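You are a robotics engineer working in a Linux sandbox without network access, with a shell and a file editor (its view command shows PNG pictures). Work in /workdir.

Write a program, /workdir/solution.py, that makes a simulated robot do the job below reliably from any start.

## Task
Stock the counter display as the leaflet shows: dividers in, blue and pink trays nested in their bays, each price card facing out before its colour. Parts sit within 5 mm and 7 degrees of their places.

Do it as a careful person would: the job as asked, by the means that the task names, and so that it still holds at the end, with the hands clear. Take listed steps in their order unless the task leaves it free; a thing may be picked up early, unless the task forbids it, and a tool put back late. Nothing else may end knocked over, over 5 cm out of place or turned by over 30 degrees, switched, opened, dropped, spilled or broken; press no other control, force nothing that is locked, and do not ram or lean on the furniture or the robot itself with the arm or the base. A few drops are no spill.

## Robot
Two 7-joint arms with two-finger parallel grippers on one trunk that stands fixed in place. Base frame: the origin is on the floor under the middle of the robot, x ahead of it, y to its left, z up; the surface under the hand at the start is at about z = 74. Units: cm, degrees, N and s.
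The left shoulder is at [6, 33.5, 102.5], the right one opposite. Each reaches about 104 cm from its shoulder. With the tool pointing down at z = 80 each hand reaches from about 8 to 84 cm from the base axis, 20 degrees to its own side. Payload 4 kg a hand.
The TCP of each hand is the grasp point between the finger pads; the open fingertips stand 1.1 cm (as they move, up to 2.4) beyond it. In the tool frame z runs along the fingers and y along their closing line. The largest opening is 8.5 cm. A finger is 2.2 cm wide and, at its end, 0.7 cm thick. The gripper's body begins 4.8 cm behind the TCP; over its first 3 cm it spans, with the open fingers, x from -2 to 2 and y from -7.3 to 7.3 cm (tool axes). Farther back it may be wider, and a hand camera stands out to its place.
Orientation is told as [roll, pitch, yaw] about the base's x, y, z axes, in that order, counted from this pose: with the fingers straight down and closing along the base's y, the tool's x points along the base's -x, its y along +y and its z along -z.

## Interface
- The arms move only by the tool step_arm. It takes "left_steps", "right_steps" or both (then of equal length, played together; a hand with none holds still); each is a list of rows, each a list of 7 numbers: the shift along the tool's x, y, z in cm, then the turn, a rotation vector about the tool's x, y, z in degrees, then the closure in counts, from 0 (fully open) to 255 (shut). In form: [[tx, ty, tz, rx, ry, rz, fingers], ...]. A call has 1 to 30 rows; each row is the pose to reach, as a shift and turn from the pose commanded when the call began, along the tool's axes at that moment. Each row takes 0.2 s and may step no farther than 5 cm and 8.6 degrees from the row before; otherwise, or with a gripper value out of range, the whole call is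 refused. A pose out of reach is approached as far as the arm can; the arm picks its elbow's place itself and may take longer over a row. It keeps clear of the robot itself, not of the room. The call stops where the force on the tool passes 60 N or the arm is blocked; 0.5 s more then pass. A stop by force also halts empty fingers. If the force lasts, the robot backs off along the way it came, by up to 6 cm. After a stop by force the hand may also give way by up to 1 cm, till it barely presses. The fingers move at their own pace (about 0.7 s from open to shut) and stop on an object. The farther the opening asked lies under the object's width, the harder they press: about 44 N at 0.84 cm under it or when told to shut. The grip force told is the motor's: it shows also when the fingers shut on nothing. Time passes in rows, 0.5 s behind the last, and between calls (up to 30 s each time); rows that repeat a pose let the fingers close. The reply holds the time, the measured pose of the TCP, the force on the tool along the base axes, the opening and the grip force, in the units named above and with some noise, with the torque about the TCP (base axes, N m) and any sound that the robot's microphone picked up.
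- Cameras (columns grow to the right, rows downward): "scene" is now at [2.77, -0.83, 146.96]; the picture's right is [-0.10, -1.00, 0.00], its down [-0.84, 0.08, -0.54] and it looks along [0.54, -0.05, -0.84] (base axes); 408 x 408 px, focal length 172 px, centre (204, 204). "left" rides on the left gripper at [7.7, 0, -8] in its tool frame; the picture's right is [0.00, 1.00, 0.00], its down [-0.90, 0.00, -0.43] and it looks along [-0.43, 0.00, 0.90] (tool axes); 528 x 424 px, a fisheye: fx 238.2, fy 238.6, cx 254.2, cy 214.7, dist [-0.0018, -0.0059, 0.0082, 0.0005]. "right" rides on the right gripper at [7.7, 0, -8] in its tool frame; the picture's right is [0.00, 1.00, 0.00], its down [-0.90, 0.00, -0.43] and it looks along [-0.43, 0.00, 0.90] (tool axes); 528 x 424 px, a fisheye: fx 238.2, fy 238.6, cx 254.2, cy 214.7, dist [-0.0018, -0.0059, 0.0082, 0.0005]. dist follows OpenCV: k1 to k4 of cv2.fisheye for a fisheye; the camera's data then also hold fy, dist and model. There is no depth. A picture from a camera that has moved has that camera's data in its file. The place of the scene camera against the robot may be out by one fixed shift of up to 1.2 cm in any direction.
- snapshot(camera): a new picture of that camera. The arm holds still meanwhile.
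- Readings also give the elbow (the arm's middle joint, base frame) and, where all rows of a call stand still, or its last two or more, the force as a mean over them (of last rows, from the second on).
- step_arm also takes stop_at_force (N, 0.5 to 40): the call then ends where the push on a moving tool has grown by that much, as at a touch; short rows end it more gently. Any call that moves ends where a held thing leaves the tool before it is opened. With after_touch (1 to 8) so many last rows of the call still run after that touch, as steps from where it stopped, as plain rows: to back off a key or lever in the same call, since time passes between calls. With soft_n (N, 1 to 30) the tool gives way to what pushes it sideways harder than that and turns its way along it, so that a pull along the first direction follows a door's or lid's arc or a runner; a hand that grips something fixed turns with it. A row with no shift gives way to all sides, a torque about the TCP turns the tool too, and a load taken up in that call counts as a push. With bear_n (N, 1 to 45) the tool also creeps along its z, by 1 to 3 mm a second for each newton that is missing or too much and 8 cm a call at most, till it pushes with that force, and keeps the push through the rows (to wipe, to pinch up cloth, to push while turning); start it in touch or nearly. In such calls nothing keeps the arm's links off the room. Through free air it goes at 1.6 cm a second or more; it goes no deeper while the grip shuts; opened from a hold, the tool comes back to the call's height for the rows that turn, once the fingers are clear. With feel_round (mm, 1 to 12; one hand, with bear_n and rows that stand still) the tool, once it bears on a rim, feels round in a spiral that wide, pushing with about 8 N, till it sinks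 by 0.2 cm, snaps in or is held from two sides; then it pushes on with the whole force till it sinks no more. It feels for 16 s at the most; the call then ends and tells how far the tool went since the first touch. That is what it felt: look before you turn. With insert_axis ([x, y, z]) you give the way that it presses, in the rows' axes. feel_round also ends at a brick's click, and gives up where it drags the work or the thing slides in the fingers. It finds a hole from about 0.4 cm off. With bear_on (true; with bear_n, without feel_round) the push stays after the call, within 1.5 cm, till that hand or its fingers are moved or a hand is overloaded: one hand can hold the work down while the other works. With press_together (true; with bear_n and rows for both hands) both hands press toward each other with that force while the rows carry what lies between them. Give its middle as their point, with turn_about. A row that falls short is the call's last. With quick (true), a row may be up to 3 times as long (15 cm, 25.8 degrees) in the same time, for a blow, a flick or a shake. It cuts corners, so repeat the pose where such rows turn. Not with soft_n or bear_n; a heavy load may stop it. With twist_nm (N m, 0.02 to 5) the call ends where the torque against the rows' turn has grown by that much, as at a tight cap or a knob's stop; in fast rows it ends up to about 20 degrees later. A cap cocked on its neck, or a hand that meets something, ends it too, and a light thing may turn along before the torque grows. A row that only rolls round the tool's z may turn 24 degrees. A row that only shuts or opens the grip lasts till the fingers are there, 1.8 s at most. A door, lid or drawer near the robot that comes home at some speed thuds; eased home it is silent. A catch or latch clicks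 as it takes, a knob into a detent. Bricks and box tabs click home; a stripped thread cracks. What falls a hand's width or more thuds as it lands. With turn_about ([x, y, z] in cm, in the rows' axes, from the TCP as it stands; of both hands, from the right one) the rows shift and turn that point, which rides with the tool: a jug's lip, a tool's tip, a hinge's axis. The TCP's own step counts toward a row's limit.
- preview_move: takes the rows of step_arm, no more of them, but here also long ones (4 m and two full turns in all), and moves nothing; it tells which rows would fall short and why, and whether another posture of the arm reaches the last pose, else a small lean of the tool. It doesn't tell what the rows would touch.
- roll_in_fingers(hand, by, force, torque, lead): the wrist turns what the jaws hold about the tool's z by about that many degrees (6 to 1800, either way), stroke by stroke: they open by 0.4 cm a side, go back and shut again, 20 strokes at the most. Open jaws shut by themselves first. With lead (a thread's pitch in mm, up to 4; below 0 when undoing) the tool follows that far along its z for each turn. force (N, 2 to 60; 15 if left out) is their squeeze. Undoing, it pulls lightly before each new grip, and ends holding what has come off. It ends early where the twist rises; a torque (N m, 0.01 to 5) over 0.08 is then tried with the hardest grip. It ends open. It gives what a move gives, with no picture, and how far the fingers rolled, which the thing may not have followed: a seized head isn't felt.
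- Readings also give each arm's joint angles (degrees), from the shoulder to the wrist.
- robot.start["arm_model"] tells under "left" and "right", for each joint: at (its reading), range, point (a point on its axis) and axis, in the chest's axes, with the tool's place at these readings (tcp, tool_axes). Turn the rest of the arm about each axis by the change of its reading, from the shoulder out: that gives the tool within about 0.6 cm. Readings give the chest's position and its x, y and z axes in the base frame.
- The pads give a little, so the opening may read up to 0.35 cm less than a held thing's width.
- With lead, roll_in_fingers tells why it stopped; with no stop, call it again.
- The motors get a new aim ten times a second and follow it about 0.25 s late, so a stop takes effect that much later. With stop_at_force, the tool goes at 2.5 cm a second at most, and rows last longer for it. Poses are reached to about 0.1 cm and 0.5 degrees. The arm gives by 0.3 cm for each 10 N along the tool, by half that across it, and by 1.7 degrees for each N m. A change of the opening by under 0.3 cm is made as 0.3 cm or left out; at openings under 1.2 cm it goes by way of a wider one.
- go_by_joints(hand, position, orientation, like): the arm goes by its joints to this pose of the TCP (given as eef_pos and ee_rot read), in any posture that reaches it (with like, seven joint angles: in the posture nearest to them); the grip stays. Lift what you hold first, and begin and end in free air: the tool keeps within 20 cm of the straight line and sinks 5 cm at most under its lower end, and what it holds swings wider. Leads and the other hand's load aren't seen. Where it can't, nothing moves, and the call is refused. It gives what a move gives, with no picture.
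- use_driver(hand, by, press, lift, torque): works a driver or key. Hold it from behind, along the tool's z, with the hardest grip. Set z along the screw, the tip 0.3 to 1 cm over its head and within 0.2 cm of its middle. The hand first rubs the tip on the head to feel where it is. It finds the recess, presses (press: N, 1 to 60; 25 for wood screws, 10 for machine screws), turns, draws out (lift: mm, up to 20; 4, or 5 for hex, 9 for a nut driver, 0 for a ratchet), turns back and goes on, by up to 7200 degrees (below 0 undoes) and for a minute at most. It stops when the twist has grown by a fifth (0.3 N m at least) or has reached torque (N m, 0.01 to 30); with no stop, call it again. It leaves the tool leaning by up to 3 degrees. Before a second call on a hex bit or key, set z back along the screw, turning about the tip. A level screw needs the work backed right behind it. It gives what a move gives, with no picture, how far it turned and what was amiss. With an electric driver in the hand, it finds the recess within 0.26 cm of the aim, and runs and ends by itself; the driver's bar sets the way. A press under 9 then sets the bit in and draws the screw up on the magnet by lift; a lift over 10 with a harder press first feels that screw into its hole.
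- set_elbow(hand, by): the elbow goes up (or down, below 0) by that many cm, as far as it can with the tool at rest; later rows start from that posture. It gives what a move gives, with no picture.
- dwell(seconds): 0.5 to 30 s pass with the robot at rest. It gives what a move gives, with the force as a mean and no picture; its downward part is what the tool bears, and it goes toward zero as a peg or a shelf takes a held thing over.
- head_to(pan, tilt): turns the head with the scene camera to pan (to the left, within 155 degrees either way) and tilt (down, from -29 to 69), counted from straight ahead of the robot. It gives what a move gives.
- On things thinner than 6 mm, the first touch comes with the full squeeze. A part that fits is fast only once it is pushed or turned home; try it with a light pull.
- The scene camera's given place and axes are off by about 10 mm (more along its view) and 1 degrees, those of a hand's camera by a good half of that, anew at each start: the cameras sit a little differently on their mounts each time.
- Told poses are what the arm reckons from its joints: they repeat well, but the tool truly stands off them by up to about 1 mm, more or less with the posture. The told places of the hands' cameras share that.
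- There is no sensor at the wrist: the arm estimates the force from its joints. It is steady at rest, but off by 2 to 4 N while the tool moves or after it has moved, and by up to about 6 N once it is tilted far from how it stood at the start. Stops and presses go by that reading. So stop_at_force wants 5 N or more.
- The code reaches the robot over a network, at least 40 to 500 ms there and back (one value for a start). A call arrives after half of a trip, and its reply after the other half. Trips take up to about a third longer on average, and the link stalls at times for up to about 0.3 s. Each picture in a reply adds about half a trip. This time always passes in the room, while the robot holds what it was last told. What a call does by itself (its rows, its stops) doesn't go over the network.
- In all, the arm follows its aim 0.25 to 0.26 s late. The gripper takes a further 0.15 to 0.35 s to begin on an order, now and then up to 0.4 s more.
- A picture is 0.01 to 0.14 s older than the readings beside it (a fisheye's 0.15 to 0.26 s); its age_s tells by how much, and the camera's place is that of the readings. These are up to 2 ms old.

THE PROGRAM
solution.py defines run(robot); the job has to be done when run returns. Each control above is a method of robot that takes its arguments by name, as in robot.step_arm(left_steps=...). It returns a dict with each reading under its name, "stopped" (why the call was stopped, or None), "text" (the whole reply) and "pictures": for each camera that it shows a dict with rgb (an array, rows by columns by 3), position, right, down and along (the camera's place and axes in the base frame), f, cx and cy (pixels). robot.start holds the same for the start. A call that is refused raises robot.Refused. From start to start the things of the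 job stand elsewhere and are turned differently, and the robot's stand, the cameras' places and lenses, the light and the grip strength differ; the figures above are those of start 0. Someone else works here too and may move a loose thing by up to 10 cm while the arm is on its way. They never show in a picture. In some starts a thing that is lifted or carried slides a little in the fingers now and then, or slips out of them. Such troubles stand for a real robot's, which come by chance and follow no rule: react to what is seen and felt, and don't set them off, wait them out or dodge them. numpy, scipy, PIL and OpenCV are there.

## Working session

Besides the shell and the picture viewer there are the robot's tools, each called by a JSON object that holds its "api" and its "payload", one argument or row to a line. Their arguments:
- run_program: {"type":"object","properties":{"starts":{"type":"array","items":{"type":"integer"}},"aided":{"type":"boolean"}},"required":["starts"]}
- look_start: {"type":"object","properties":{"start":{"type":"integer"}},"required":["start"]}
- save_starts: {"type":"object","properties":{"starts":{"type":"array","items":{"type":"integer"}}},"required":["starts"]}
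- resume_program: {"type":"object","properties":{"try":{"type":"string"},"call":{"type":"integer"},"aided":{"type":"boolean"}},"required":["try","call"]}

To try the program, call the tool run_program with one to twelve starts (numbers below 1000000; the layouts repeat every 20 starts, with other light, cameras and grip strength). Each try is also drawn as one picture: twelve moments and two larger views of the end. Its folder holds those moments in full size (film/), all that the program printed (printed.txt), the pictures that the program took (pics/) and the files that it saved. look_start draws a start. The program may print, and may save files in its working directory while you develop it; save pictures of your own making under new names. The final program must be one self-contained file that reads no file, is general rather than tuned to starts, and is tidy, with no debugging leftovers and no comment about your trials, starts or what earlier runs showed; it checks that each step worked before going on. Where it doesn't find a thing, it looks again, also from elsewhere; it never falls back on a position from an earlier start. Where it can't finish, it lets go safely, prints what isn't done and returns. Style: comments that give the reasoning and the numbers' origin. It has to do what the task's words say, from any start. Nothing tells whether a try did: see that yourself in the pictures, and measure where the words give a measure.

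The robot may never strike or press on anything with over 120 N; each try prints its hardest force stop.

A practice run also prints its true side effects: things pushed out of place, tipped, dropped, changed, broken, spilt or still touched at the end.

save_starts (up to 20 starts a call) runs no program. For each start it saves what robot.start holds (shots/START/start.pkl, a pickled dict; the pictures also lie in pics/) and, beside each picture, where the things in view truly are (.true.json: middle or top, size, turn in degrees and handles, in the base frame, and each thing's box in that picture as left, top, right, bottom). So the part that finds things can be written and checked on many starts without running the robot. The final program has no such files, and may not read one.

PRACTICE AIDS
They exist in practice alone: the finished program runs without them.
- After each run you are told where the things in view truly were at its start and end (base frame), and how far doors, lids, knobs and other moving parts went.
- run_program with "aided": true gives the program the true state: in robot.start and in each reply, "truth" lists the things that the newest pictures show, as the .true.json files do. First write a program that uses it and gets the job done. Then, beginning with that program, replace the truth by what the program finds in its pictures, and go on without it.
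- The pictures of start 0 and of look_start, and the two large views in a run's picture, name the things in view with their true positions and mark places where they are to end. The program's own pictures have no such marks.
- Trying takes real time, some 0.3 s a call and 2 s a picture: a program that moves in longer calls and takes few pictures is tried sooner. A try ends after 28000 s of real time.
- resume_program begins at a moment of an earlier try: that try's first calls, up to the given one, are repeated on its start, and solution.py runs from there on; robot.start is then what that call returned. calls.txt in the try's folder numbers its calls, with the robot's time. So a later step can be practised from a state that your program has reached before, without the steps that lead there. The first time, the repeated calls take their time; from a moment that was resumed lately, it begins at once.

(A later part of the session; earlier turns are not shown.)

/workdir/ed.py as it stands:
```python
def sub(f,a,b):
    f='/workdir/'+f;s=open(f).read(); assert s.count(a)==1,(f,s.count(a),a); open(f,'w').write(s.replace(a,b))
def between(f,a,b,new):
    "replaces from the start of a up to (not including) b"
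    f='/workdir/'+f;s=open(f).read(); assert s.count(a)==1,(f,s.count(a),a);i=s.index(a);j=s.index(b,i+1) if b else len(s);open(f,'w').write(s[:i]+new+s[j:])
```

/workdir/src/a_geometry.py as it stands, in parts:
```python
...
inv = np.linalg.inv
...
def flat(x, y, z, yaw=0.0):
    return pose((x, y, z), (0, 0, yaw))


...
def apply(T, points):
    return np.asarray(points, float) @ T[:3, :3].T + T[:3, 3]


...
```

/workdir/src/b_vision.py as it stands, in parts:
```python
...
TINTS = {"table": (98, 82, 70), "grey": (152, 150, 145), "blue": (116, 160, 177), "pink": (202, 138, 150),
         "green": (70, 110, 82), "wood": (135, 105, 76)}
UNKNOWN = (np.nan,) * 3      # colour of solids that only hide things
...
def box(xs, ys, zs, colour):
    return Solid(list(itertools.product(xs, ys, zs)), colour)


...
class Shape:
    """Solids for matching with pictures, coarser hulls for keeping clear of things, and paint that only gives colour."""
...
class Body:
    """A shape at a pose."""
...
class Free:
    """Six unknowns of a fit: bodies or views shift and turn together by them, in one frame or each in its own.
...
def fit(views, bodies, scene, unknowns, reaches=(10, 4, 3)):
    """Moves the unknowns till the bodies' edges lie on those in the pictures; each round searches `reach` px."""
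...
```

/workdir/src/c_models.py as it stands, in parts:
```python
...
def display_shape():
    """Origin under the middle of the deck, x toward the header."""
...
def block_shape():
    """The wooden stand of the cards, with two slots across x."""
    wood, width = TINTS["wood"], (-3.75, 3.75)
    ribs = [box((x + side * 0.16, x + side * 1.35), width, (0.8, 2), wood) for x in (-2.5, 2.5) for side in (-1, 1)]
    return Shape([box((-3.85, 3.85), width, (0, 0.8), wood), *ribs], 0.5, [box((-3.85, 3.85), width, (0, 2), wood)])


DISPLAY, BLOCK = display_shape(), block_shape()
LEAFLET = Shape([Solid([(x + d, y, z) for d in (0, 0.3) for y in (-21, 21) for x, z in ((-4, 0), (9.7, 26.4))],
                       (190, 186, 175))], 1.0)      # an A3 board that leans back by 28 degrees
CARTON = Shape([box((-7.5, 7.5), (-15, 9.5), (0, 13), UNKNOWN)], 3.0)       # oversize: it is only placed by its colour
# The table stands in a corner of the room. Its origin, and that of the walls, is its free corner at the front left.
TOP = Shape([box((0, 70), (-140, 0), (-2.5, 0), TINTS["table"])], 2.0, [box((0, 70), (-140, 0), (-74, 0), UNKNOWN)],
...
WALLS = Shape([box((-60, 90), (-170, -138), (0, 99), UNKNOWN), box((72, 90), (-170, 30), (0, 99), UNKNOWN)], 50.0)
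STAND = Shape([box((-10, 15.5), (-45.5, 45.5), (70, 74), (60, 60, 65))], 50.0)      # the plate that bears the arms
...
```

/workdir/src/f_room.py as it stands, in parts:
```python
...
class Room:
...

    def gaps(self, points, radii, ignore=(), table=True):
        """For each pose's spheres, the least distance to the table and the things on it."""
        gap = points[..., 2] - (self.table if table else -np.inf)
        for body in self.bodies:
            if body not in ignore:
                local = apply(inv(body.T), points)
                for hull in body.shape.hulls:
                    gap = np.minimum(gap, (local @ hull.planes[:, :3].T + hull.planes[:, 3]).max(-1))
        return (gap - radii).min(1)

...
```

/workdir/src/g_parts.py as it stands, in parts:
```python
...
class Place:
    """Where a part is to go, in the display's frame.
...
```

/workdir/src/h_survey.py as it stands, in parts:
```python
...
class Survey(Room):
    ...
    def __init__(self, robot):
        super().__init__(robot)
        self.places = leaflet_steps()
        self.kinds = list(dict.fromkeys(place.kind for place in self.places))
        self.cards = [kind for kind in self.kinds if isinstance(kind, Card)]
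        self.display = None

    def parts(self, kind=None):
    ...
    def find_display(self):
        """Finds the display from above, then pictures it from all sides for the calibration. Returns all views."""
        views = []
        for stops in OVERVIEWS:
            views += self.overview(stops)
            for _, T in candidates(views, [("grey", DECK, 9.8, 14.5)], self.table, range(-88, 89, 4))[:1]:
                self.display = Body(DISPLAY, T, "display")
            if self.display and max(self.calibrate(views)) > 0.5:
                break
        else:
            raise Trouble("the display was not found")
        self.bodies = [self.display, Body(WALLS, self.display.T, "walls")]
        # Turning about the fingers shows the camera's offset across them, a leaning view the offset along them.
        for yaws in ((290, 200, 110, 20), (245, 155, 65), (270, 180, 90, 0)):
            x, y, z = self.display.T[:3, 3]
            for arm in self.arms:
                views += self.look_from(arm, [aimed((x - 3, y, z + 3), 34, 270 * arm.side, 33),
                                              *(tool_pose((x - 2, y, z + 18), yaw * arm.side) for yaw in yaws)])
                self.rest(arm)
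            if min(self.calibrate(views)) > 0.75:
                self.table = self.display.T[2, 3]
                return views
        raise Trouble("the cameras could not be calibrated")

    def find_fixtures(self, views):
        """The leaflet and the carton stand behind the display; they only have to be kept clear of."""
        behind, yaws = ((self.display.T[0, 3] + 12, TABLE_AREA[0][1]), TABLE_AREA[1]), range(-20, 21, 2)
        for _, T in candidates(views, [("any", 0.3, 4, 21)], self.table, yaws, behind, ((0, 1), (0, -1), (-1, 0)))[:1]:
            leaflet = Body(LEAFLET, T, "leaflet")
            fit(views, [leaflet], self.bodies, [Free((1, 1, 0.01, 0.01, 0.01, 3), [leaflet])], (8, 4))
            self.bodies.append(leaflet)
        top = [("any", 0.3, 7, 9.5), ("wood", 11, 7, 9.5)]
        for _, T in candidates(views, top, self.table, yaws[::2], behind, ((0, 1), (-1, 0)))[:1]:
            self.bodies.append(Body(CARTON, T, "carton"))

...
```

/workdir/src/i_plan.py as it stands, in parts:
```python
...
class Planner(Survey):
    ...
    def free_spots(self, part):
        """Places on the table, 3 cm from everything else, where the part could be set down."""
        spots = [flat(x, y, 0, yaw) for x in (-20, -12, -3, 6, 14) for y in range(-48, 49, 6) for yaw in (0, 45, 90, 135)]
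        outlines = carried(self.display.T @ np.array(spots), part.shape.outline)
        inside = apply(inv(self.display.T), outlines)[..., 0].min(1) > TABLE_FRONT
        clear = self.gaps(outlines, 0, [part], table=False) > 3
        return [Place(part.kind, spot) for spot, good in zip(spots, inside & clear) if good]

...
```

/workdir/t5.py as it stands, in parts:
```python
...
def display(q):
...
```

```bash
cd /workdir && cat src/j_job.py src/z_run.py; cat tail_dev.py 2>/dev/null || cat src/tail_dev.py; cat build.sh
```

```text
# ---------------------------------------------------------------- the job

SEATED = (0.4, 0.4, 0.3, 3, 3, 3)       # how far a part that was just let go may lie off its seat
KNOWN = (0.05, 0.02, 0.05, 0.05, 0.3, 0.05)     # how far a card that was just measured may lie off in the fingers
FEEL = (0, 0, 0.12, -0.12, 0.25, -0.25)     # sideways steps to find a slot; the slots leave 0.8 to 2.4 mm to either side
ATTEMPTS = 8


class Job(Planner):

    def __init__(self, robot):
        super().__init__(robot)
        self.arm = self.part = self.home = None     # the hand at work, its part, and where that was taken from

    def seat(self, place, near):
        """A part's pose in its place, the way round that is nearest to the pose `near`."""
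        seats = [self.display.T @ place.seat @ flat(0, 0, 0, turn) for turn in place.kind.turns]
        return max(seats, key=lambda T: T[:3, 0] @ near[:3, 0])

    def miss(self, part, goal):
        """How far the part is from a pose: cm at its middle, and degrees."""
        off, middle = inv(goal) @ part.T, part.shape.outline.mean(0)
        return norm(apply(off, middle) - middle), norm(six(off)[3:])

    def grasp(self):
        """The tool's pose in the frame of the held part."""
        return inv(self.part.T) @ self.arm.tool

    def measure(self, views, play, frame, stack=()):
        """Fits the part and the display to the same pictures, so that the arms' own errors drop out.

        Trays in `stack` slide with the part. A poor fit starts anew from guesses twice as wide as `play`;
        one of those has to be clearly better to count.
        """
        part, fixed = self.part, [self.display, *(each for each in self.parts() if each.place and each is not self.part)]
        things = [part, *fixed, *views]
        start, results = [thing.T for thing in things], []

        def restore(poses):
            for thing, T in zip(things, poses):
                thing.T = T

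        for guess in [np.zeros(6), *(2 * np.array(play) * SPREAD)]:
            restore(start)
            unknowns = [Free(play, [part], frame), Free((0.3, 0.3, 0.05, 0.02, 0.02, 0.5), fixed, self.display.T),
                        Free((0.6, 0.6, 0.001, 0.001, 0.001, 3), [part, *stack] * bool(stack), part.T),
                        *(Free([0.1] * 6, [view]) for view in views[1:])]
            part.T = frame @ pose(guess[:3], guess[3:]) @ inv(frame) @ part.T
            fit(views, [part, self.display], self.bodies, unknowns, (14, 7, 4, 3))
            share = agreement(views[-1:], part, self.bodies) * (agreement(views, self.display, self.bodies) > 0.35)
            results.append((share - 0.1 * bool(results), [thing.T for thing in things]))
            if results[-1][0] > 0.6:
                break
        share, poses = max(results, key=lambda result: result[0])
        restore(poses if share > 0.45 else start)
        if share <= 0.45:
            raise Trouble("the %s is not seen where it should be" % part.name)

    def watch(self, helper, poses):
        """Posts the free hand to see the held part from the side, clear of the holding hand's poses.

        The holding hand's own camera sees a divider or a card only edge-on, and little of a tray.
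        """
        course = [T for a, b in zip(poses, poses[1:]) for T in line(a, b, 5, 15)]
        target = apply(self.part.T, (0, 0, 1))
        helper.asked = 8.5
        for distance, turn, lean in itertools.product((27, 32, 38, 44), (87, 70, 105), (33, 20)):
            T = helper.drawn_in(aimed(target, distance, heading(self.display.T) - turn * helper.side, lean), 2.7)
            if helper.strain([T]) < np.inf and self.arm_gaps(self.arm, [poses[0], *course], T).min() > 2.5:
                try:
                    return self.travel(helper, T)
                except NoWay:
                    continue
        raise NoWay("no post for the %s hand to watch from" % helper.name)

    def pick(self, move):
        """Looks at the part from just above, takes it and lifts it."""
        arm, part = move.arm, move.part
        before, *onward = self.taking(move)
        self.travel(arm, before, then=onward)
        if self.refit(part, [self.look(arm)], part.kind.play, (14, 7, 4, 3)) < 0.55:
            raise Trouble("the %s is not where it was" % part.name)
        at = move.grasp.on(part.T)
        arm.move(at @ pose((0, 0, -4)))
        arm.move(at, 0.6, hold=1, stop_at_force=7)
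        if norm((arm.tool - at)[:3, 3]) > 0.4:
            raise Trouble("the fingers met something over the " + part.name)
        arm.grip(0)
        if not arm.holds():
            raise Trouble("the fingers missed the " + part.name)
        self.home = part.T = arm.tool @ inv(move.grasp.tool)
        self.shift_part(self.lifted(part.T), 2.0)

    def shift_part(self, goal, step=1.0, **options):
        """Moves the held part straight to a pose. False if the arm was stopped."""
        arm, part, grasp = self.arm, self.part, self.grasp()
        done = arm.move(goal @ grasp, step, hold=2, **options)
        part.T = arm.tool @ inv(grasp)
        if not arm.holds():
            raise Trouble("the %s slipped out of the fingers" % part.name)
        return done

    def line_up(self, move, arms):
        """Measures how the part lies in the fingers and holds it just over its seat, till the pictures show it there."""
        part, play = self.part, self.part.kind.slide
        first, *others = self.stops(move)
        self.shift_part(first, 2.0)
        self.measure([self.look(arm) for arm in arms], play, self.arm.tool)
        for stop in others:
            self.shift_part(stop, 2.0)
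            arms, play = arms[:1], KNOWN
        for _ in range(4):
            self.shift_part(self.before(self.seat(move.place, move.seat), 0.25, part.kind.mouth + 0.8))
            self.measure([self.look(arm) for arm in arms], play, self.arm.tool)
            move.seat = self.seat(move.place, move.seat)
            shift, turn = self.miss(part, self.before(move.seat, 0.25, part.kind.mouth + 0.8))
            if shift < 0.4 and turn < 3:
                return
        raise Trouble("the %s does not stay still in the fingers" % part.name)

    def lower(self, seat, short, aside):
        """Lowers the held part, with a guard on the force, till it is `short` over its seat; else it lifts it again."""
        aim = shifted(seat, aside * unit(self.arm.tool[:3, 1] * [1, 1, 0]))
        self.shift_part(raised(aim, self.part.kind.mouth + 0.4))
        self.shift_part(raised(aim, short or -0.15), 0.25, stop_at_force=6)
        if self.part.T[2, 3] - seat[2, 3] < short + 0.4:
            return True
        self.shift_part(raised(aim, self.part.kind.mouth + 1.5))
        return False

    def insert(self, move, arms):
        """Brings the held part over its place, lines it up by sight and lowers it."""
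        arm, part = move.arm, move.part
        stop, *onward = self.placing(move, self.grasp())
        self.travel(arm, stop, part, onward)
        for helper in arms[1:]:
            self.watch(helper, [stop, *onward])
        for aside in FEEL:
            self.line_up(move, arms)
            seat = shifted(move.seat, move.place.lead * unit((arm.tool - part.T)[:3, 3] * [1, 1, 0]))
            short = self.release_height(move, seat @ self.grasp(), part.kind.spare)
            if short is None:
                break
            if self.lower(seat, short, aside):
                return
        raise Trouble("the %s does not go into its place" % part.name)

    def let_go(self):
        self.arm.grip(self.part.kind.opening)
        self.arm.move(self.arm.sent @ BACK, 2.0, hold=2)

    def slide_tray(self, seat):
        """Presses on the tray's floor with 8 N and slides it to the seat; the trays it is nested in go along."""
        arm = self.arm = self.nearer(seat[:3, 3])
        arm.asked = 4.0
        touch = min((self.part.T @ tool_pose((0, 0, 2.7), yaw) for yaw in (-90, 90)), key=lambda T: arm.strain([T]))
        self.travel(arm, raised(touch, 8), then=[touch])
        arm.move(touch, 0.6, stop_at_force=7)
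        arm.play([arm.sent], hold=7, bear_n=8)
        goal = seat @ self.grasp()
        arm.move(raised(goal, arm.sent[2, 3] - goal[2, 3]), 0.1, hold=2, bear_n=8)
        arm.move(raised(arm.sent, 11), 2.0, hold=2)

    def settle(self, place, arms):
        """Checks by sight how the part sits; a tray that is over 2.5 mm or 2.5 degrees off is slid right."""
        part = self.part
        stack = [each for each in self.parts(part.kind) if each.place and each is not part and isinstance(part.kind, Tray)]
        for last in (False, False, False, True):
            for each in (part, *stack):
                each.T = self.seat(each.place or place, each.T)
            if part.kind in self.cards:
                views = self.close_ups(apply(part.T, (0, 0, 2.5)), 23, (-15, 25), 15)
            else:
                views = [self.look(arm) for arm in arms]
            self.measure(views, SEATED, part.T, stack)
            shift, turn = self.miss(part, self.seat(place, part.T))
            if last or not isinstance(part.kind, Tray) or (shift < 0.25 and turn < 2.5):
                break
            self.slide_tray(self.seat(place, part.T))
            arms = [self.arm]
        if shift > 0.45 or turn > 6:
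            raise Trouble("the %s does not sit right" % part.name)
        part.place = place

    def carry_out(self, move):
        arm, part, place = move.arm, move.part, move.place
        self.arm, self.part = arm, part
        arms = [arm, self.other(arm)] if place in self.places else [arm]
        self.pick(move)
        self.insert(move, arms)
        self.let_go()
        if place in self.places:
            self.settle(place, arms)

    def free_hand(self):
        """Sets a held part down where it was taken from, and draws the fingers clear."""
        arm, part = self.arm, self.part
        if arm and arm.holds():
            self.shift_part(raised(part.T, max(0.0, self.table + CARRY - part.T[2, 3])))
            self.rest(self.other(arm))
            self.travel(arm, self.lifted(self.home) @ self.grasp(), part)
            any(self.lower(self.home, 0, aside) for aside in FEEL)
            self.let_go()
        elif arm and arm.tool[2, 3] < self.table + 10:
            self.let_go()

    def recover(self, move):
        """Empties the hand and looks the table over after any trouble."""
        self.free_hand()
        if move:
            self.bodies.remove(move.part)
            self.review(move.part.T[:3, 3])
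            for part in self.loose(move.part.kind):
                part.failures.append((move.arm, move.grasp))
        else:
            self.find_all([])

    def stock(self, place):
        """Fills one place."""
        for _ in range(ATTEMPTS):
            move = self.arm = self.part = None
            try:
                move = self.choose(place)
                self.carry_out(move)
                if move.place is place:
                    return
            except Trouble as trouble:
                print("%s; looking again" % trouble)
                if not move:
                    raise
                self.recover(move)
        raise Trouble("no %s could be put in" % place.kind.name)


def run(robot):
    job = Job(robot)
    try:
        views = job.find_display()
        job.find_fixtures(views)
        job.find_all(views)
        for place in job.places:
            job.stock(place)
    except Trouble as trouble:
        print("Stopping: %s" % trouble)
    for arm in job.arms:
        try:
            job.rest(arm)
        except Trouble as trouble:
            print(trouble)
    filled = [part.place for part in job.parts()]
    left = [place.kind.name for place in job.places if place not in filled]
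    print("Not done: " + ", ".join(left) if left else "The display is stocked.")


# ---- development logging
import functools, time as _time, pickle as _pickle
np.set_printoptions(precision=2, suppress=True, linewidth=200)
_log = open("log.txt", "w"); _state = dict(calls=0, t=0, depth=0, truth=[], trace=[])
def log(*a): print("%3d %5.0f " % (_state["calls"], _state["t"]) + "  " * _state["depth"], *a, file=_log, flush=True)
def _fmt(x):
    if isinstance(x, Body): return "%s%s" % (x.name, six(x.T))
    if isinstance(x, Arm): return x.name
    if isinstance(x, Place): return "place%s" % x.seat[:3, 3]
    if isinstance(x, Kind): return x.name
    if isinstance(x, np.ndarray): return str(six(x)[:3]) if x.shape == (4, 4) else str(x)
    if isinstance(x, (list, tuple)): return "[%d]" % len(x) if len(x) > 5 or any(isinstance(v, View) for v in x) else "(" + ", ".join(map(_fmt, x)) + ")"
    if isinstance(x, float): return "%.2f" % x
    return str(x)
def _wrap(cls, name, after=None, before=False):
    f = getattr(cls, name)
    @functools.wraps(f)
    def g(self, *a, **k):
        if before: log(name, *map(_fmt, a))
        _state["depth"] += 1
        try: r = f(self, *a, **k)
        except Exception as e:
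            _state["depth"] -= 1; log(name, "RAISED", repr(e)); raise
        _state["depth"] -= 1
        if after: after(self, r, *a, **k)
        return r
    setattr(cls, name, g)
class _Robot:
    def __init__(s, r): s._r = r; s.start = r.start; s.Refused = r.Refused
    def __getattr__(s, n):
        f = getattr(s._r, n)
        def g(**k):
            r = f(**k); _state["calls"] += 1; _state["t"] = r.get("time", _state["t"])
            if "left_joint angles" in r: _state["trace"].append((_state["calls"], n, {k: v for k, v in r.items() if k.startswith(("left_", "right_"))}))
            if r.get("truth"): _state["truth"] = r["truth"]
            odd = [l for l in r["text"].split("\n") if any(w in l for w in ("sound", "heard", "thud", "reach", "short"))]
            if n == "set_elbow": return r
            if n == "preview_move": "every row" in r["text"] or log("  preview", r["text"][:130])
            elif r["stopped"] or odd: log("!!", (r["stopped"] or "")[:90], odd, "" if "as much as was asked" in (r["stopped"] or "") else r["text"].replace("\n", " | "))
            return r
        return g
def _true(body):
    c = apply(body.T, (body.shape.outline.min(0) + body.shape.outline.max(0)) / 2)
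    T = [t for t in _state["truth"] if body.name.split()[-1] in t["name"]]
    if not T: return ""
    t = min(T, key=lambda t: norm(c - t["centre"])); return "true-est %s yaw %s tilt %s" % (np.array(t["centre"]) - c, t["yaw"], t["tilt"])
_wrap(Survey, "refit", lambda s, r, b, v, *a: log("refit", _fmt(b), len(v), "share %.2f" % r, _true(b)))
_wrap(Survey, "calibrate", lambda s, r, *a: (log("calibrate", r, _fmt(s.display), [six(x.mount) for x in s.arms]), _pickle.dump((s.display.T, {x.name: x.mount for x in s.arms}), open("cal.pkl", "wb"))))
_wrap(Job, "choose", lambda s, r, *a: log("choose", _fmt((r.part, r.arm, r.part.kind.grasps.index(r.grasp), r.place, r.cost))))
_wrap(Job, "carry_out", lambda s, r, m: log("filled", np.array(s.miss(s.part, s.seat(m.place, s.part.T)))))
_wrap(Job, "workable", lambda s, r, m: r or log("not workable", m.arm.name, m.part.T[:2, 3], m.part.kind.grasps.index(m.grasp)))
_wrap(Job, "shift_part", lambda s, r, goal, *a, **k: log("shift", r, "off", six(inv(goal) @ s.part.T), "z %.2f" % (s.part.T[2, 3] - s.table), "open", s.arm.opening, "j", s.arm.joints.round()))
_wrap(Job, "free_hand", before=True); _wrap(Survey, "review", before=True); _wrap(Survey, "overview", before=True)
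_wrap(Survey, "faces_out", lambda s, r, *a: log("faces_out", r))
_mh = Job.measure
def _measure(s, views, play, frame, *a):
    arm, part = s.arm, s.part
    T0, D0 = part.T, s.display.T; _state["fits"] = 0
    _state.setdefault("measures", []).append(dict(call=_state["calls"], play=play, frame=frame, part=part.number, stack=[b.number for b in (a[0] if a else [])], views=[(v.arm.name, v.T, [(h.T, x.opening) for h, x in zip(v.hiding, s.arms)]) for v in views],
        bodies=[(b.name, b.number, b.T, getattr(b, "place", None) and s.places.index(b.place) + 1) for b in s.bodies], truth=_state["truth"]))
    try: return _mh(s, views, play, frame, *a)
    finally: log("held:" if arm.holds() else "seated:", six(inv(frame) @ part.T @ inv(T0) @ frame), "D", six(inv(D0) @ s.display.T)[[0, 1, 2, 5]], "share %.2f/%.2f" % (_ag(views[-1:], part, s.bodies), _ag(views, s.display, s.bodies)), "fits", _state["fits"], _true(part), "" if arm.holds() else "est %s" % apply(inv(s.display.T) @ part.T, (0, 0, 0)))
Job.measure = _measure
_wrap(Job, "slide_tray", before=True)
_wrap(Job, "release_height", lambda s, r, *a: s.arm and s.arm.holds() and log("short", r))
_ag = agreement
_fit = fit
def fit(*a):
    _state["fits"] = _state.get("fits", 0) + 1
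    return _fit(*a)
_run = run
def run(robot):
    t = _time.process_time()
    try: _run(_Robot(robot))
    finally: log("cpu", _time.process_time() - t); _pickle.dump(_state["trace"], open("trace.pkl", "wb")); _pickle.dump(_state.get("measures"), open("measures.pkl", "wb"))
#!/bin/bash
# usage: build.sh [dev]  -> solution.py (dev appends the logging tail)
cd /workdir; cat src/[a-z]_*.py ${1:+tail_dev.py} > solution.py; python3 -m py_compile solution.py
```

```bash
cd /workdir && cat ed.py mock.py m.sh replay.py lg.sh ev.sh && ls
```

```text
def sub(f,a,b):
    f='/workdir/'+f;s=open(f).read(); assert s.count(a)==1,(f,s.count(a),a); open(f,'w').write(s.replace(a,b))
def between(f,a,b,new):
    "replaces from the start of a up to (not including) b"
    f='/workdir/'+f;s=open(f).read(); assert s.count(a)==1,(f,s.count(a),a);i=s.index(a);j=s.index(b,i+1) if b else len(s);open(f,'w').write(s[:i]+new+s[j:])
"planner test without pictures: perfect arm, true poses"
from dev import *
import sys,re
class Robot:
    class Refused(Exception): pass
    def __init__(s,n):
        s.start=pickle.load(open(f'shots/{n}/start.pkl','rb'));s.state={k:v for k,v in s.start.items() if k!='pictures'};s.rows=0;s.calls=0
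    def preview_move(s,**k):
        assert all(len(v)<=30 for v in k.values()),'too many rows'
        return {'text':'every row is in reach'}
    def step_arm(s,**k):
        for arm in s.job.arms:
            rows=k.get(arm.name+'_steps')
            if not rows: continue
            P=np.array([arm.sent@pose(r[:3],r[3:6]) for r in rows]);Q=np.array([arm.sent,*P])
            for a,b in zip(Q,Q[1:]):
                d=six(inv(a)@b)
                assert norm(d[:3])<=5 and norm(d[3:])<=8.6,d
            T=P[-1];n=arm.name;keep=JOINT_RANGE.copy();JOINT_RANGE[:]=[[-999]*7,[999]*7];J,El,_=arm.follow(arm.joints,np.repeat(P,2,0));JOINT_RANGE[:]=keep
            if (J<keep[0]-4).any() or (J>keep[1]+4).any(): print('   joints out',n,J.round())
            s.state[n+'_eef_pos']=T[:3,3];s.state[n+'_ee_rot']=Rotation.from_matrix((T@DOWN)[:3,:3]).as_euler('xyz',degrees=True)
            s.state[n+'_joint angles']=J;s.state[n+'_elbow']=El[-1];s.state[n+'_opening']=arm.asked or 0.3
            s.rows+=len(rows);s.calls+=1
        return {**s.state,'stopped':None,'text':''}
    def set_elbow(s,hand,by):
        arm=[a for a in s.job.arms if a.name==hand][0];keep=JOINT_RANGE.copy();JOINT_RANGE[:]=[[-999]*7,[999]*7];s.calls+=1;s.elbows+=1
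        J=arm.joints;best=arm.follow(J,[arm.tool]*3)
        for sign in (1,-1):
            while True:
                c=arm.follow(best[0]+[0,0,2*sign,0,0,0,0],[arm.tool]*4)
                if c[1][-1,2]<=best[1][-1,2]+1e-3 or abs(c[0][6])>175: break
                best=c
        JOINT_RANGE[:]=keep;s.state[hand+'_joint angles']=best[0];s.state[hand+'_elbow']=best[1][-1]
        return {**s.state,'stopped':None,'text':''}
    elbows=0
def world(job,n,rng=None):
    T=truth(n);get=lambda k:[t for t in T if k in t['name']]
    D=get('display')[0]['centre'];job.display=Body(DISPLAY,flat(D[0]+.3,D[1],74),'display');job.bodies=[job.display,Body(WALLS,job.display.T,'walls')]
    L=get('leaflet');L=L[0] if L else dict(centre=(D[0]+30,D[1]+3,0),yaw=-90)
    job.bodies+=[Body(LEAFLET,flat(L['centre'][0],L['centre'][1],74,L['yaw']+90)@flat(-2.9,0,0),'leaflet'),Body(CARTON,job.display.T@flat(32,-47,0),'carton')]
    K={k.name:k for k in job.kinds};p=off.load(f'shots/{n}/pics/000_scene.png')
    for t in get('divider'): job.bodies.append(Part(K['divider'],flat(*t['centre'][:2],74,t['yaw'])))
    j=[t for t in json.load(open(f'shots/{n}/pics/000_scene.true.json'))['things'] if 'tray' in t['name']]
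    assert len(j)==7
    for i,t in enumerate(j): job.bodies.append(Part(K['blue tray' if i<4 else 'pink tray'],flat(*t['centre'][:2],74,t['yaw']+90)))
    j=[t for t in json.load(open(f'shots/{n}/pics/000_scene.true.json'))['things'] if 'card' in t['name']] 
    if len(j)<2: j=get('card')
    if len(j)<2: j=[dict(centre=(D[0]+12,D[1]-38),yaw=-90),dict(centre=(D[0]+7,D[1]-38),yaw=-90)];print('   (cards guessed)')
    for nm,t in zip(('blue card','pink card'),j): job.bodies.append(Part(K[nm],flat(*t['centre'][:2],74.8,t['yaw']+90)))
    job.bodies.append(Body(BLOCK,flat(*np.mean([t['centre'][:2] for t in j],0),74,j[0]['yaw']+90),'block'))
def make(n):
    r=Robot(n);job=Job(r);r.job=job;world(job,n)
    job.look=lambda arm:None;job.refit=lambda *a:1.0;job.measure=lambda *a:None
    return r,job
def go(n,verbose=False,change=None):
    r,job=make(n);out=[];t=time.time()
    if change: change(job)
    for arm in job.arms: job.rest(arm)
    for place in job.places:
        try:
            for _ in range(4):
                m=job.choose(place);job.carry_out(m);out.append(m.arm.name[0]+str(m.part.kind.grasps.index(m.grasp))+('' if m.place is place else '(shunt %s %s)'%(m.part.name,m.place.seat[:2,3])))
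                if m.place is place: break
            else: raise Trouble('loop')
        except Trouble as e:
            import traceback;tb=[f.name for f in traceback.extract_tb(e.__traceback__)][1:]
            out.append('FAIL %s %s %s'%(place.kind.name,tb,e));break
    else:
        for arm in job.arms: job.rest(arm)
    print(n,' '.join(out),'| rows',r.rows,'calls',r.calls,'elbows',r.elbows,'cpu %.0f'%(time.time()-t),flush=True)
    return job
if __name__=='__main__':
    for n in map(int,sys.argv[1:]) if sys.argv[1:] else range(20): go(n)
cd /workdir; (python3 mock.py 0 1 2 3 4 5 6 7 8 9 >a.txt 2>&1 & python3 mock.py 10 11 12 13 14 15 16 17 18 19 > b.txt 2>&1; wait); cat a.txt b.txt | cut -c1-200
from dev import *
class R0:
    class Refused(Exception): pass
    start=pickle.load(open('shots/0/start.pkl','rb'))
def measures(run): return pickle.load(open(f'runs/{run}/measures.pkl','rb'))
def rebuild(run,m):
    job=Job(R0);K={k.name:k for k in job.kinds};S={'display':DISPLAY,'walls':WALLS,'leaflet':LEAFLET,'carton':CARTON,'block':BLOCK};B={}
    for name,num,T,pl in m['bodies']:
        b=Part(K[name],T) if name in K else Body(S[name],T,name)
        if pl: b.place=job.places[pl-1]
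        B[num]=b;job.bodies.append(b)
    job.display=job.bodies[0];job.table=job.display.T[2,3];job.part=B[m['part']]
    P=pic_of_call(run);calls=[c for c in P if c<=m['call']][-len(m['views']):];V=[]
    for c,(an,T,hid) in zip(calls,m['views']):
        v=view_at(run,c);v.T=T;v.hiding=[Body(gripper_shape(o),h) for h,o in hid];V.append(v)
    return job,V,[B[n] for n in m['stack']]
def err(part,m):
    c=apply(part.T,(part.shape.outline.min(0)+part.shape.outline.max(0))/2)
    T=[t for t in m['truth'] if part.name.split()[-1] in t['name']]
    return np.array(min(T,key=lambda t:norm(c-t['centre']))['centre'])-c if T else np.zeros(3)
def at(run,call): 
    m=[m for m in measures(run) if m['call']==call][0];return (m,*rebuild(run,m))
#!/bin/bash
# usage: lg.sh RUN [extra filter] -> condensed logs
for d in runs/$1_*; do echo "== $d"; grep -v -E "preview|not workable|as much as|shift True|refit|faces_out|calibrate|overview${2:+|$2}" $d/log.txt | cut -c1-${W:-200}; done
#!/bin/bash
# usage: ev.sh RUNDIR FROM TO -> log lines between calls
awk -v a=$2 -v b=$3 '$1>=a && $1<=b' runs/$1/log.txt | grep -v -E "preview|not workable|as much as${4:+|$4}" | sed 's/  */ /g; s/true-est/te/; s/\[ /[/g' | cut -c1-${W:-175}
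__pycache__
a.txt
b.txt
build.sh
dev.py
ed.py
ev.sh
fit1.pkl
fit2.pkl
lg.sh
m.sh
mock.py
mont.py
off.py
old
pics
replay.py
runs
shots
solution.py
src
start0
t10.py
t11.py
t12.py
t13.py
t14.py
t15.py
t16.py
t17.py
t18.py
t19.py
t20.py
t21.py
t22.py
t23.py
t24.py
t25.py
t26.py
t27.py
t28.py
t29.py
t30.py
t31.py
t32.py
t33.py
t34.py
t35.py
t36.py
t37.py
t38.py
t39.py
t40.py
t41.py
t42.py
t43.py
t5.py
t6.py
t7.py
t8.py
t9.py
tail_dev.py
tail_survey.py
truth.py
v
```

```bash
cd /workdir && python3 - <<'E'
from ed import *
between('src/c_models.py','DISPLAY, BLOCK = display_shape()','LEAFLET =','''def table_shape():
    """The table, which stands in a corner of the room. Origin at the top's free corner, at the front left."""
    top, floor = ((0, 70), (-140, 0)), box((-200, 70), (-140, 200), (-75, -74), (190, 165, 145))
    walls = [box((-60, 90), (-170, -138), (0, 99), UNKNOWN), box((72, 90), (-170, 30), (0, 99), UNKNOWN)]
    return Shape([box(*top, (-2.5, -0.1), TINTS["table"])], 2.0, [box(*top, (-74, 0), UNKNOWN), *walls], [floor, *walls])


DISPLAY, BLOCK, TOP = display_shape(), block_shape(), table_shape()
''')
between('src/c_models.py','# The table stands in a corner of the room. Its origin','STAND =','')
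between('src/f_room.py','    def gaps(self','        for body in self.bodies:','''    def gaps(self, points, radii, ignore=()):
        """For each pose's spheres, the least distance to the table and the things on it."""
        gap = np.full(points.shape[:-1], np.inf)
''')
sub('src/h_survey.py','        self.display = None\n','        self.display = self.top = None\n')
sub('src/h_survey.py','''        self.bodies = [self.display, Body(WALLS, self.display.T, "walls")]
''','''        self.top = Body(TOP, self.display.T @ flat(-29, 70, 0), "table")        # roughly; it is fitted later
        self.bodies = [self.display, self.top, Body(STAND, np.eye(4), "stand")]
''')
sub('src/h_survey.py','''        """The leaflet and the carton stand behind the display; they only have to be kept clear of."""
''','''        """Finds the table's edges, and the leaflet and the carton, which only have to be kept clear of."""
        self.top.T[2, 3] = self.table
        fit(views, [self.top], self.bodies, [Free((2, 2, 0.01, 0.01, 0.01, 1), [self.top])], (20, 8, 3))
''')
between('src/i_plan.py','        inside = apply(inv(self.display.T)','        return [Place(part.kind','''        inside = apply(inv(self.top.T), outlines)[..., 0].min(1) > 2
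        clear = self.gaps(outlines, 0, [part, self.top]) > 3
''')
sub('mock.py',"job.bodies=[job.display,Body(WALLS,job.display.T,'walls')]","job.top=Body(TOP,job.display.T@flat(-29,70,0),'table');job.bodies=[job.display,job.top,Body(STAND,np.eye(4),'stand')]")
sub('replay.py',"'walls':WALLS,","'walls':Shape([box((0,1),(0,1),(-9,-8),UNKNOWN)],1),'table':TOP,'stand':STAND,")
E
grep -n "TABLE_FRONT\|WALLS" src/*.py dev.py; cat dev.py; ./build.sh dev; time bash m.sh
```

```text
import glob,json,pickle,time
for f in sorted(glob.glob('src/[a-y]_*.py')): exec(compile(open(f).read(),f,'exec'))
import off
from mont import mont
np.set_printoptions(precision=3,suppress=True,linewidth=170)
class FakeArm:
    def __init__(s,name): s.name=name;s.mount=np.eye(4)
def draw(view,bodies,scene=(),k=2,crop=None,allpts=False):
    im=cv2.resize(view.rgb[...,::-1].astype('u1'),None,fx=k,fy=k,interpolation=cv2.INTER_CUBIC)
    for b in bodies:
        m=Matches(view,b,[*bodies,*scene],3);ok=m.agreeing()
        for p,o in zip(view.project(m.points),ok):
            q=((p+0.5)*k-0.5);cv2.circle(im,(int(q[0]*16),int(q[1]*16)),18,(0,255,0) if o else (0,0,255),-1,cv2.LINE_AA,4)
    if crop is not None:
        c=(view.project(np.array(crop[0],float))*k).astype(int);h=crop[1]
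        im=cv2.copyMakeBorder(im,h,h,h,h,0);c=np.clip(c,0,np.array(im.shape[1::-1])-2*h);im=im[c[1]:c[1]+2*h,c[0]:c[0]+2*h]
    return im
from truth import truth
def rviews(run,pat='*_[lr]*.png',skip0=True,arms=None):
    arms=arms or {n:FakeArm(n) for n in('left','right')};V=[]
    for f in sorted(glob.glob(f'runs/{run}/pics/{pat}')):
        if skip0 and '/000_' in f: continue
        v=View(off.load(f),arms['left' if 'left' in f else 'right']);v.file=f
        v.hiding=[Body(gripper_shape(8.5),v.told@inv(CAMERA))];V.append(v)
    return V
def show(C): print('   ',' | '.join('%.2f (%.1f %.1f %.0f)'%(s,T[0,3],T[1,3],heading(T)) for s,T in C))
def cviews(run):
    DT,M=pickle.load(open(f'runs/{run}/cal.pkl','rb'));arms={n:FakeArm(n) for n in M}
    for n in M: arms[n].mount=M[n]
    return rviews(run,arms=arms),Body(DISPLAY,DT,'display')
def pic_of_call(run):
    "maps the call number of each snapshot to its file"
    calls=[int(l.split()[0]) for l in open(f'runs/{run}/calls.txt') if 'snapshot' in l]
    files=sorted([f for f in glob.glob(f'runs/{run}/pics/*.png') if '/000_' not in f],key=lambda f:int(f.split('/')[-1].split('_')[0]))
    assert len(calls)==len(files),(len(calls),len(files))
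    return dict(zip(calls,files))
def view_at(run,call,opening=8.5):
    DT,M=pickle.load(open(f'runs/{run}/cal.pkl','rb'));f=pic_of_call(run)[call];a=FakeArm('left' if 'left' in f else 'right');a.mount=M[a.name]
    v=View(off.load(f),a);v.file=f;v.tool=v.told@inv(CAMERA);v.hiding=[Body(gripper_shape(opening),v.tool)];return v
def disp(run): return Body(DISPLAY,pickle.load(open(f'runs/{run}/cal.pkl','rb'))[0],'display')
0 r0 r0 l0 l21 r16 r2 r2 r14 l22 r0 r7 r1 | rows 2356 calls 208 elbows 7 cpu 9
1 r0 r25 l25 l7 l7 l7 r13 r0 l21 r2 r0 r0 | rows 2420 calls 213 elbows 8 cpu 8
2 r25 l25 l10 r0 r14 l7 r0 r0 l13 l7 r0 r0 | rows 2393 calls 210 elbows 6 cpu 10
3 r0 l25 l25 l7 l21 r0 l21 r16 r18 r35 r0 r0 | rows 2489 calls 212 elbows 6 cpu 9
4 r0 r0 l25 l21 l21 r14 l7 r2 l21 l11 r0 r0 | rows 2532 calls 218 elbows 9 cpu 9
5 r0 l0 l0 r0 l7 l9 l21 l7 l3 r0 r0 r0 | rows 2365 calls 217 elbows 11 cpu 9
6 r0 l0 l35 l9 r0 r18 r0 l9 l14 r49 r0 r0 | rows 2434 calls 210 elbows 7 cpu 8
7 r25 l25 l25 l21 l21 r0 l8 r14 r35 r35 r0 r0 | rows 2539 calls 222 elbows 9 cpu 9
8 r0 l0 l35 l21 r14 l21 l21 r2 l16 r35 r0 r0 | rows 2397 calls 215 elbows 9 cpu 10
9 r0 r0 l10 l23 l21 l7 l8 r14 l15 r2 r0 r0 | rows 2466 calls 215 elbows 10 cpu 9
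10 r0 r0 l0 r0 l7 l21 r2 r0 l21 l7 r0 r0 | rows 2434 calls 214 elbows 8 cpu 10
11 r0 r0 l0 l7 r16 r0 l7 l7 l21 r13 r0 r0 | rows 2513 calls 221 elbows 8 cpu 9
12 r0 r0 r0 l21 l7 l7 l8 r16 l25 r27 r0 r0 | rows 2384 calls 213 elbows 8 cpu 9
13 r0 r0 l10 r14 l21 l21 r16 r0 l25 l7 r0 r0 | rows 2397 calls 212 elbows 10 cpu 9
14 r0 r35 l25 r0 l7 l9 l7 r14 l7 r4 r0 r0 | rows 2414 calls 211 elbows 9 cpu 9
15 r0 r0 l0 l7 l21 r0 r16 r14 l7 r0 r0 r0 | rows 2525 calls 219 elbows 9 cpu 10
16 r0 r0 r27 l7 r16 l7 r16 r0 l21 r13 r0 r0 | rows 2409 calls 215 elbows 11 cpu 8
17 r0 r0 r25 r0 l21 l21 l7 r0 l7 l7 r0 r0 | rows 2339 calls 212 elbows 6 cpu 8
18 r0 r0 r35 l21 l7 l9 l14 r2 r2 r13 r0 r0 | rows 2466 calls 215 elbows 10 cpu 9
19 r0 r0 l0 l7 l21 r14 l8 l7 l42 r2 r0 r0 | rows 2488 calls 215 elbows 8 cpu 10
real	1m32.345s
user	3m2.963s
sys	0m0.366s
```

```bash
cd /workdir && cat t31.py t43.py; ls runs | tail -40
```

```text
from replay import *
import sys
for run in sys.argv[1:]:
    V,D=cviews(run);job=Job(R0);job.display=D;job.bodies=[D,Body(WALLS,D.T,'walls')];job.table=D.T[2,3]
    job.close_ups=lambda p,*a:[v for v in V[18:24] if abs(norm(v.T[:3,3]-p)-25)<4][:3]
    job.overview=lambda s:[]
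    out=[];rf=job.refit
    def refit(b,*a):
        s=rf(b,*a);out.append('%s %.2f'%(b.name[0]+b.name.split()[-1][0],s));return s
    job.refit=refit;t=time.time()
    job.find_fixtures(V[:18]);job.find_all(V[:18])
    print(run,[k.name for k in job.kinds if job.missing(k)],' '.join(out),'%.0fs'%(time.time()-t))
    print('     ',[(b.name,*six(b.T)[[0,1,5]].round(1).tolist()) for b in job.bodies if b.name[-4:] in('card','lock')])
from replay import *
def scene(run,call,drop):
    m=[m for m in measures(run) if m['call']<=call][-1];job,_,_=rebuild(run,m)
    job.bodies=[b for b in job.bodies if b.name!='walls'];c=job.display.T@flat(-29,70,0)
    job.bodies+=[Body(TOP,c,'table'),Body(WALLS,c,'walls'),Body(STAND,np.eye(4),'stand')]
    part=min([p for p in job.parts() if p.name==drop[0]],key=lambda p:norm(p.T[:2,3]-drop[1]));job.bodies.remove(part)
    return job,part
ims=[]
for run,call,name,pt in (('016_start29',466,'pink card',(54.3,-32)),('017_start108',204,'pink tray',(35.5,-29.5)),('017_start111',322,'pink tray',(38.7,14.5)),('017_start108',419,'blue card',(54.5,-41.1)),('017_start115',229,'blue tray',(64.5,17.2))):
    job,part=scene(run,call,(name,pt));calls=[c for c in pic_of_call(run) if c>call][:3];V=[view_at(run,c) for c in calls]
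    for k in range(3):
        t=time.time();part.T=tumbled(V,part.shape,job.bodies,np.array([*pt,74]));a=part.middle();t=time.time()-t;T0=part.T
        s=job.refit(part,V,(.5,.5,.5,5,5,5),(12,6,3));print(run,a,'->',part.middle(),six(inv(T0)@part.T)[3:].round(),'up',part.T[2,:3].round(2),'%.2f %.1fs'%(s,t))
    g=strangeness(V[0],part.shape,job.bodies)[0];ims+=[cv2.resize(draw(V[0],[part],job.bodies,k=1),None,fx=.75,fy=.75),cv2.resize(cv2.cvtColor((127+127*g).astype('u1'),cv2.COLOR_GRAY2BGR),None,fx=1.5,fy=1.5)]
mont(ims,'v/a.png',cols=4,scale=1,rot=True)
007_start17
007_start19
008_start0
008_start13
008_start19
008_start7
008_start9
009_start1
010_start1
010_start2
010_start3
010_start4
011_start1
012_start1
012_start2
012_start3
012_start4
013_start1
014_start2
014_start4
014_start5
014_start6
015_start10
015_start4
016_start27
016_start28
016_start29
016_start31
016_start32
016_start33
017_start100
017_start108
017_start111
017_start112
017_start114
017_start115
017_start116
017_start118
018_start0
018_start8
```

```bash
cd /workdir && sed -i "s/job.bodies=\[D,Body(WALLS,D.T,'walls')\]/job.top=Body(TOP,D.T@flat(-29,70,0),'table');job.bodies=[D,job.top,Body(STAND,np.eye(4),'stand')]/; s/in('card','lock')\])/in('card','lock','able')],six(inv(D.T)@job.top.T).round(2))/" t31.py && (python3 t31.py 017_start108 017_start111 017_start112 016_start29 > a.txt 2>&1 & python3 t31.py 017_start114 017_start115 017_start116 016_start31 > b.txt 2>&1; wait); cat a.txt b.txt
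```

```text
017_start108 [] dd 0.90 dd 0.86 dd 0.90 bt 0.94 bt 0.96 bt 0.99 bt 0.93 pt 0.93 pt 0.86 pt 0.98 bb 0.66 bb 0.65 bb 0.40 bb 0.33 pc 0.93 bc 0.93 14s
      [('table', 18.9, 68.1, 0.1), ('block', 52.1, -41.3, 4.1), ('pink card', 49.7, -41.5, 4.1), ('blue card', 54.5, -41.2, 3.9)] [-29.06  70.    -0.02  -0.     0.     0.1 ]
017_start111 [] dd 0.88 dd 0.73 dd 0.95 bt 0.91 bt 0.94 bt 0.94 bt 0.96 pt 0.99 pt 0.89 pt 0.88 bb 0.57 bb 0.57 bb 0.25 bb 0.22 pc 0.91 bc 0.99 13s
      [('table', 24.2, 57.9, -0.1), ('block', 67.3, -50.4, -33.2), ('pink card', 65.1, -49.0, -33.4), ('blue card', 69.4, -51.8, -33.2)] [-28.91  69.86  -0.    -0.     0.     0.01]
017_start112 ['pink tray', 'blue card', 'pink card'] dd 0.40 dd 0.98 dd 0.67 dd 0.58 dd 0.99 bt 0.99 bt 0.74 bt 0.71 bt 0.67 pt 0.74 pt 0.69 pt 0.43 pt 0.00 14s
      [('table', 28.9, 58.8, 0.1)] [-29.17  70.73  -0.     0.    -0.     0.19]
016_start29 [] dd 0.72 dd 0.78 dd 0.86 bt 0.99 bt 0.94 bt 0.94 bt 0.93 pt 0.90 pt 0.99 pt 0.86 bb 0.63 bb 0.64 bb 0.37 bb 0.37 pc 0.87 bc 1.00 13s
      [('table', 34.0, 63.0, 0.1), ('block', 61.5, -46.1, -29.5), ('pink card', 59.3, -44.9, -29.6), ('blue card', 63.7, -47.3, -29.7)] [-28.99  69.91  -0.01   0.    -0.     0.09]
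017_start114 [] dd 0.92 dd 0.66 dd 0.93 bt 0.95 bt 0.96 bt 0.92 bt 0.94 pt 0.91 pt 0.93 pt 0.98 bb 0.68 bb 0.68 bb 0.33 bb 0.33 pc 0.87 bc 0.93 13s
      [('table', 29.0, 58.0, 0.1), ('block', 66.9, -51.0, -16.4), ('pink card', 64.4, -50.3, -16.5), ('blue card', 69.3, -51.7, -16.5)] [-28.99  69.9   -0.01   0.    -0.     0.05]
017_start115 [] dd 0.94 dd 0.85 dd 0.86 bt 0.96 bt 0.97 bt 0.86 bt 0.94 pt 0.89 pt 0.99 pt 0.89 bb 0.69 bb 0.69 bb 0.33 bb 0.35 pc 0.92 bc 0.86 14s
      [('table', 24.1, 63.1, -0.1), ('block', 57.4, -41.7, 5.5), ('pink card', 54.9, -41.9, 5.7), ('blue card', 59.8, -41.4, 5.4)] [-28.98  69.93  -0.01   0.    -0.     0.05]
017_start116 ['blue card', 'pink card'] dd 0.96 dd 0.96 dd 0.91 bt 0.99 bt 0.99 bt 0.97 bt 0.99 pt 0.98 pt 0.99 pt 0.94 13s
      [('table', 29.2, 57.9, -0.1)] [-28.84  69.8   -0.     0.     0.    -0.02]
016_start31 [] dd 0.87 dd 0.80 dd 0.95 bt 0.95 bt 0.95 bt 0.96 bt 0.97 pt 0.89 pt 0.99 pt 0.87 bb 0.47 bb 0.47 bb 0.22 bb 0.20 pc 0.92 bc 0.99 13s
      [('table', 24.2, 58.0, -0.0), ('block', 67.4, -50.5, -33.2), ('pink card', 65.3, -49.1, -33.3), ('blue card', 69.5, -51.8, -33.2)] [-28.91  69.94   0.     0.     0.     0.01]
```

```bash
cd /workdir && ./build.sh dev && rm -rf old/src_019 && cp -r src old/src_019
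```

```text
(no output)
```

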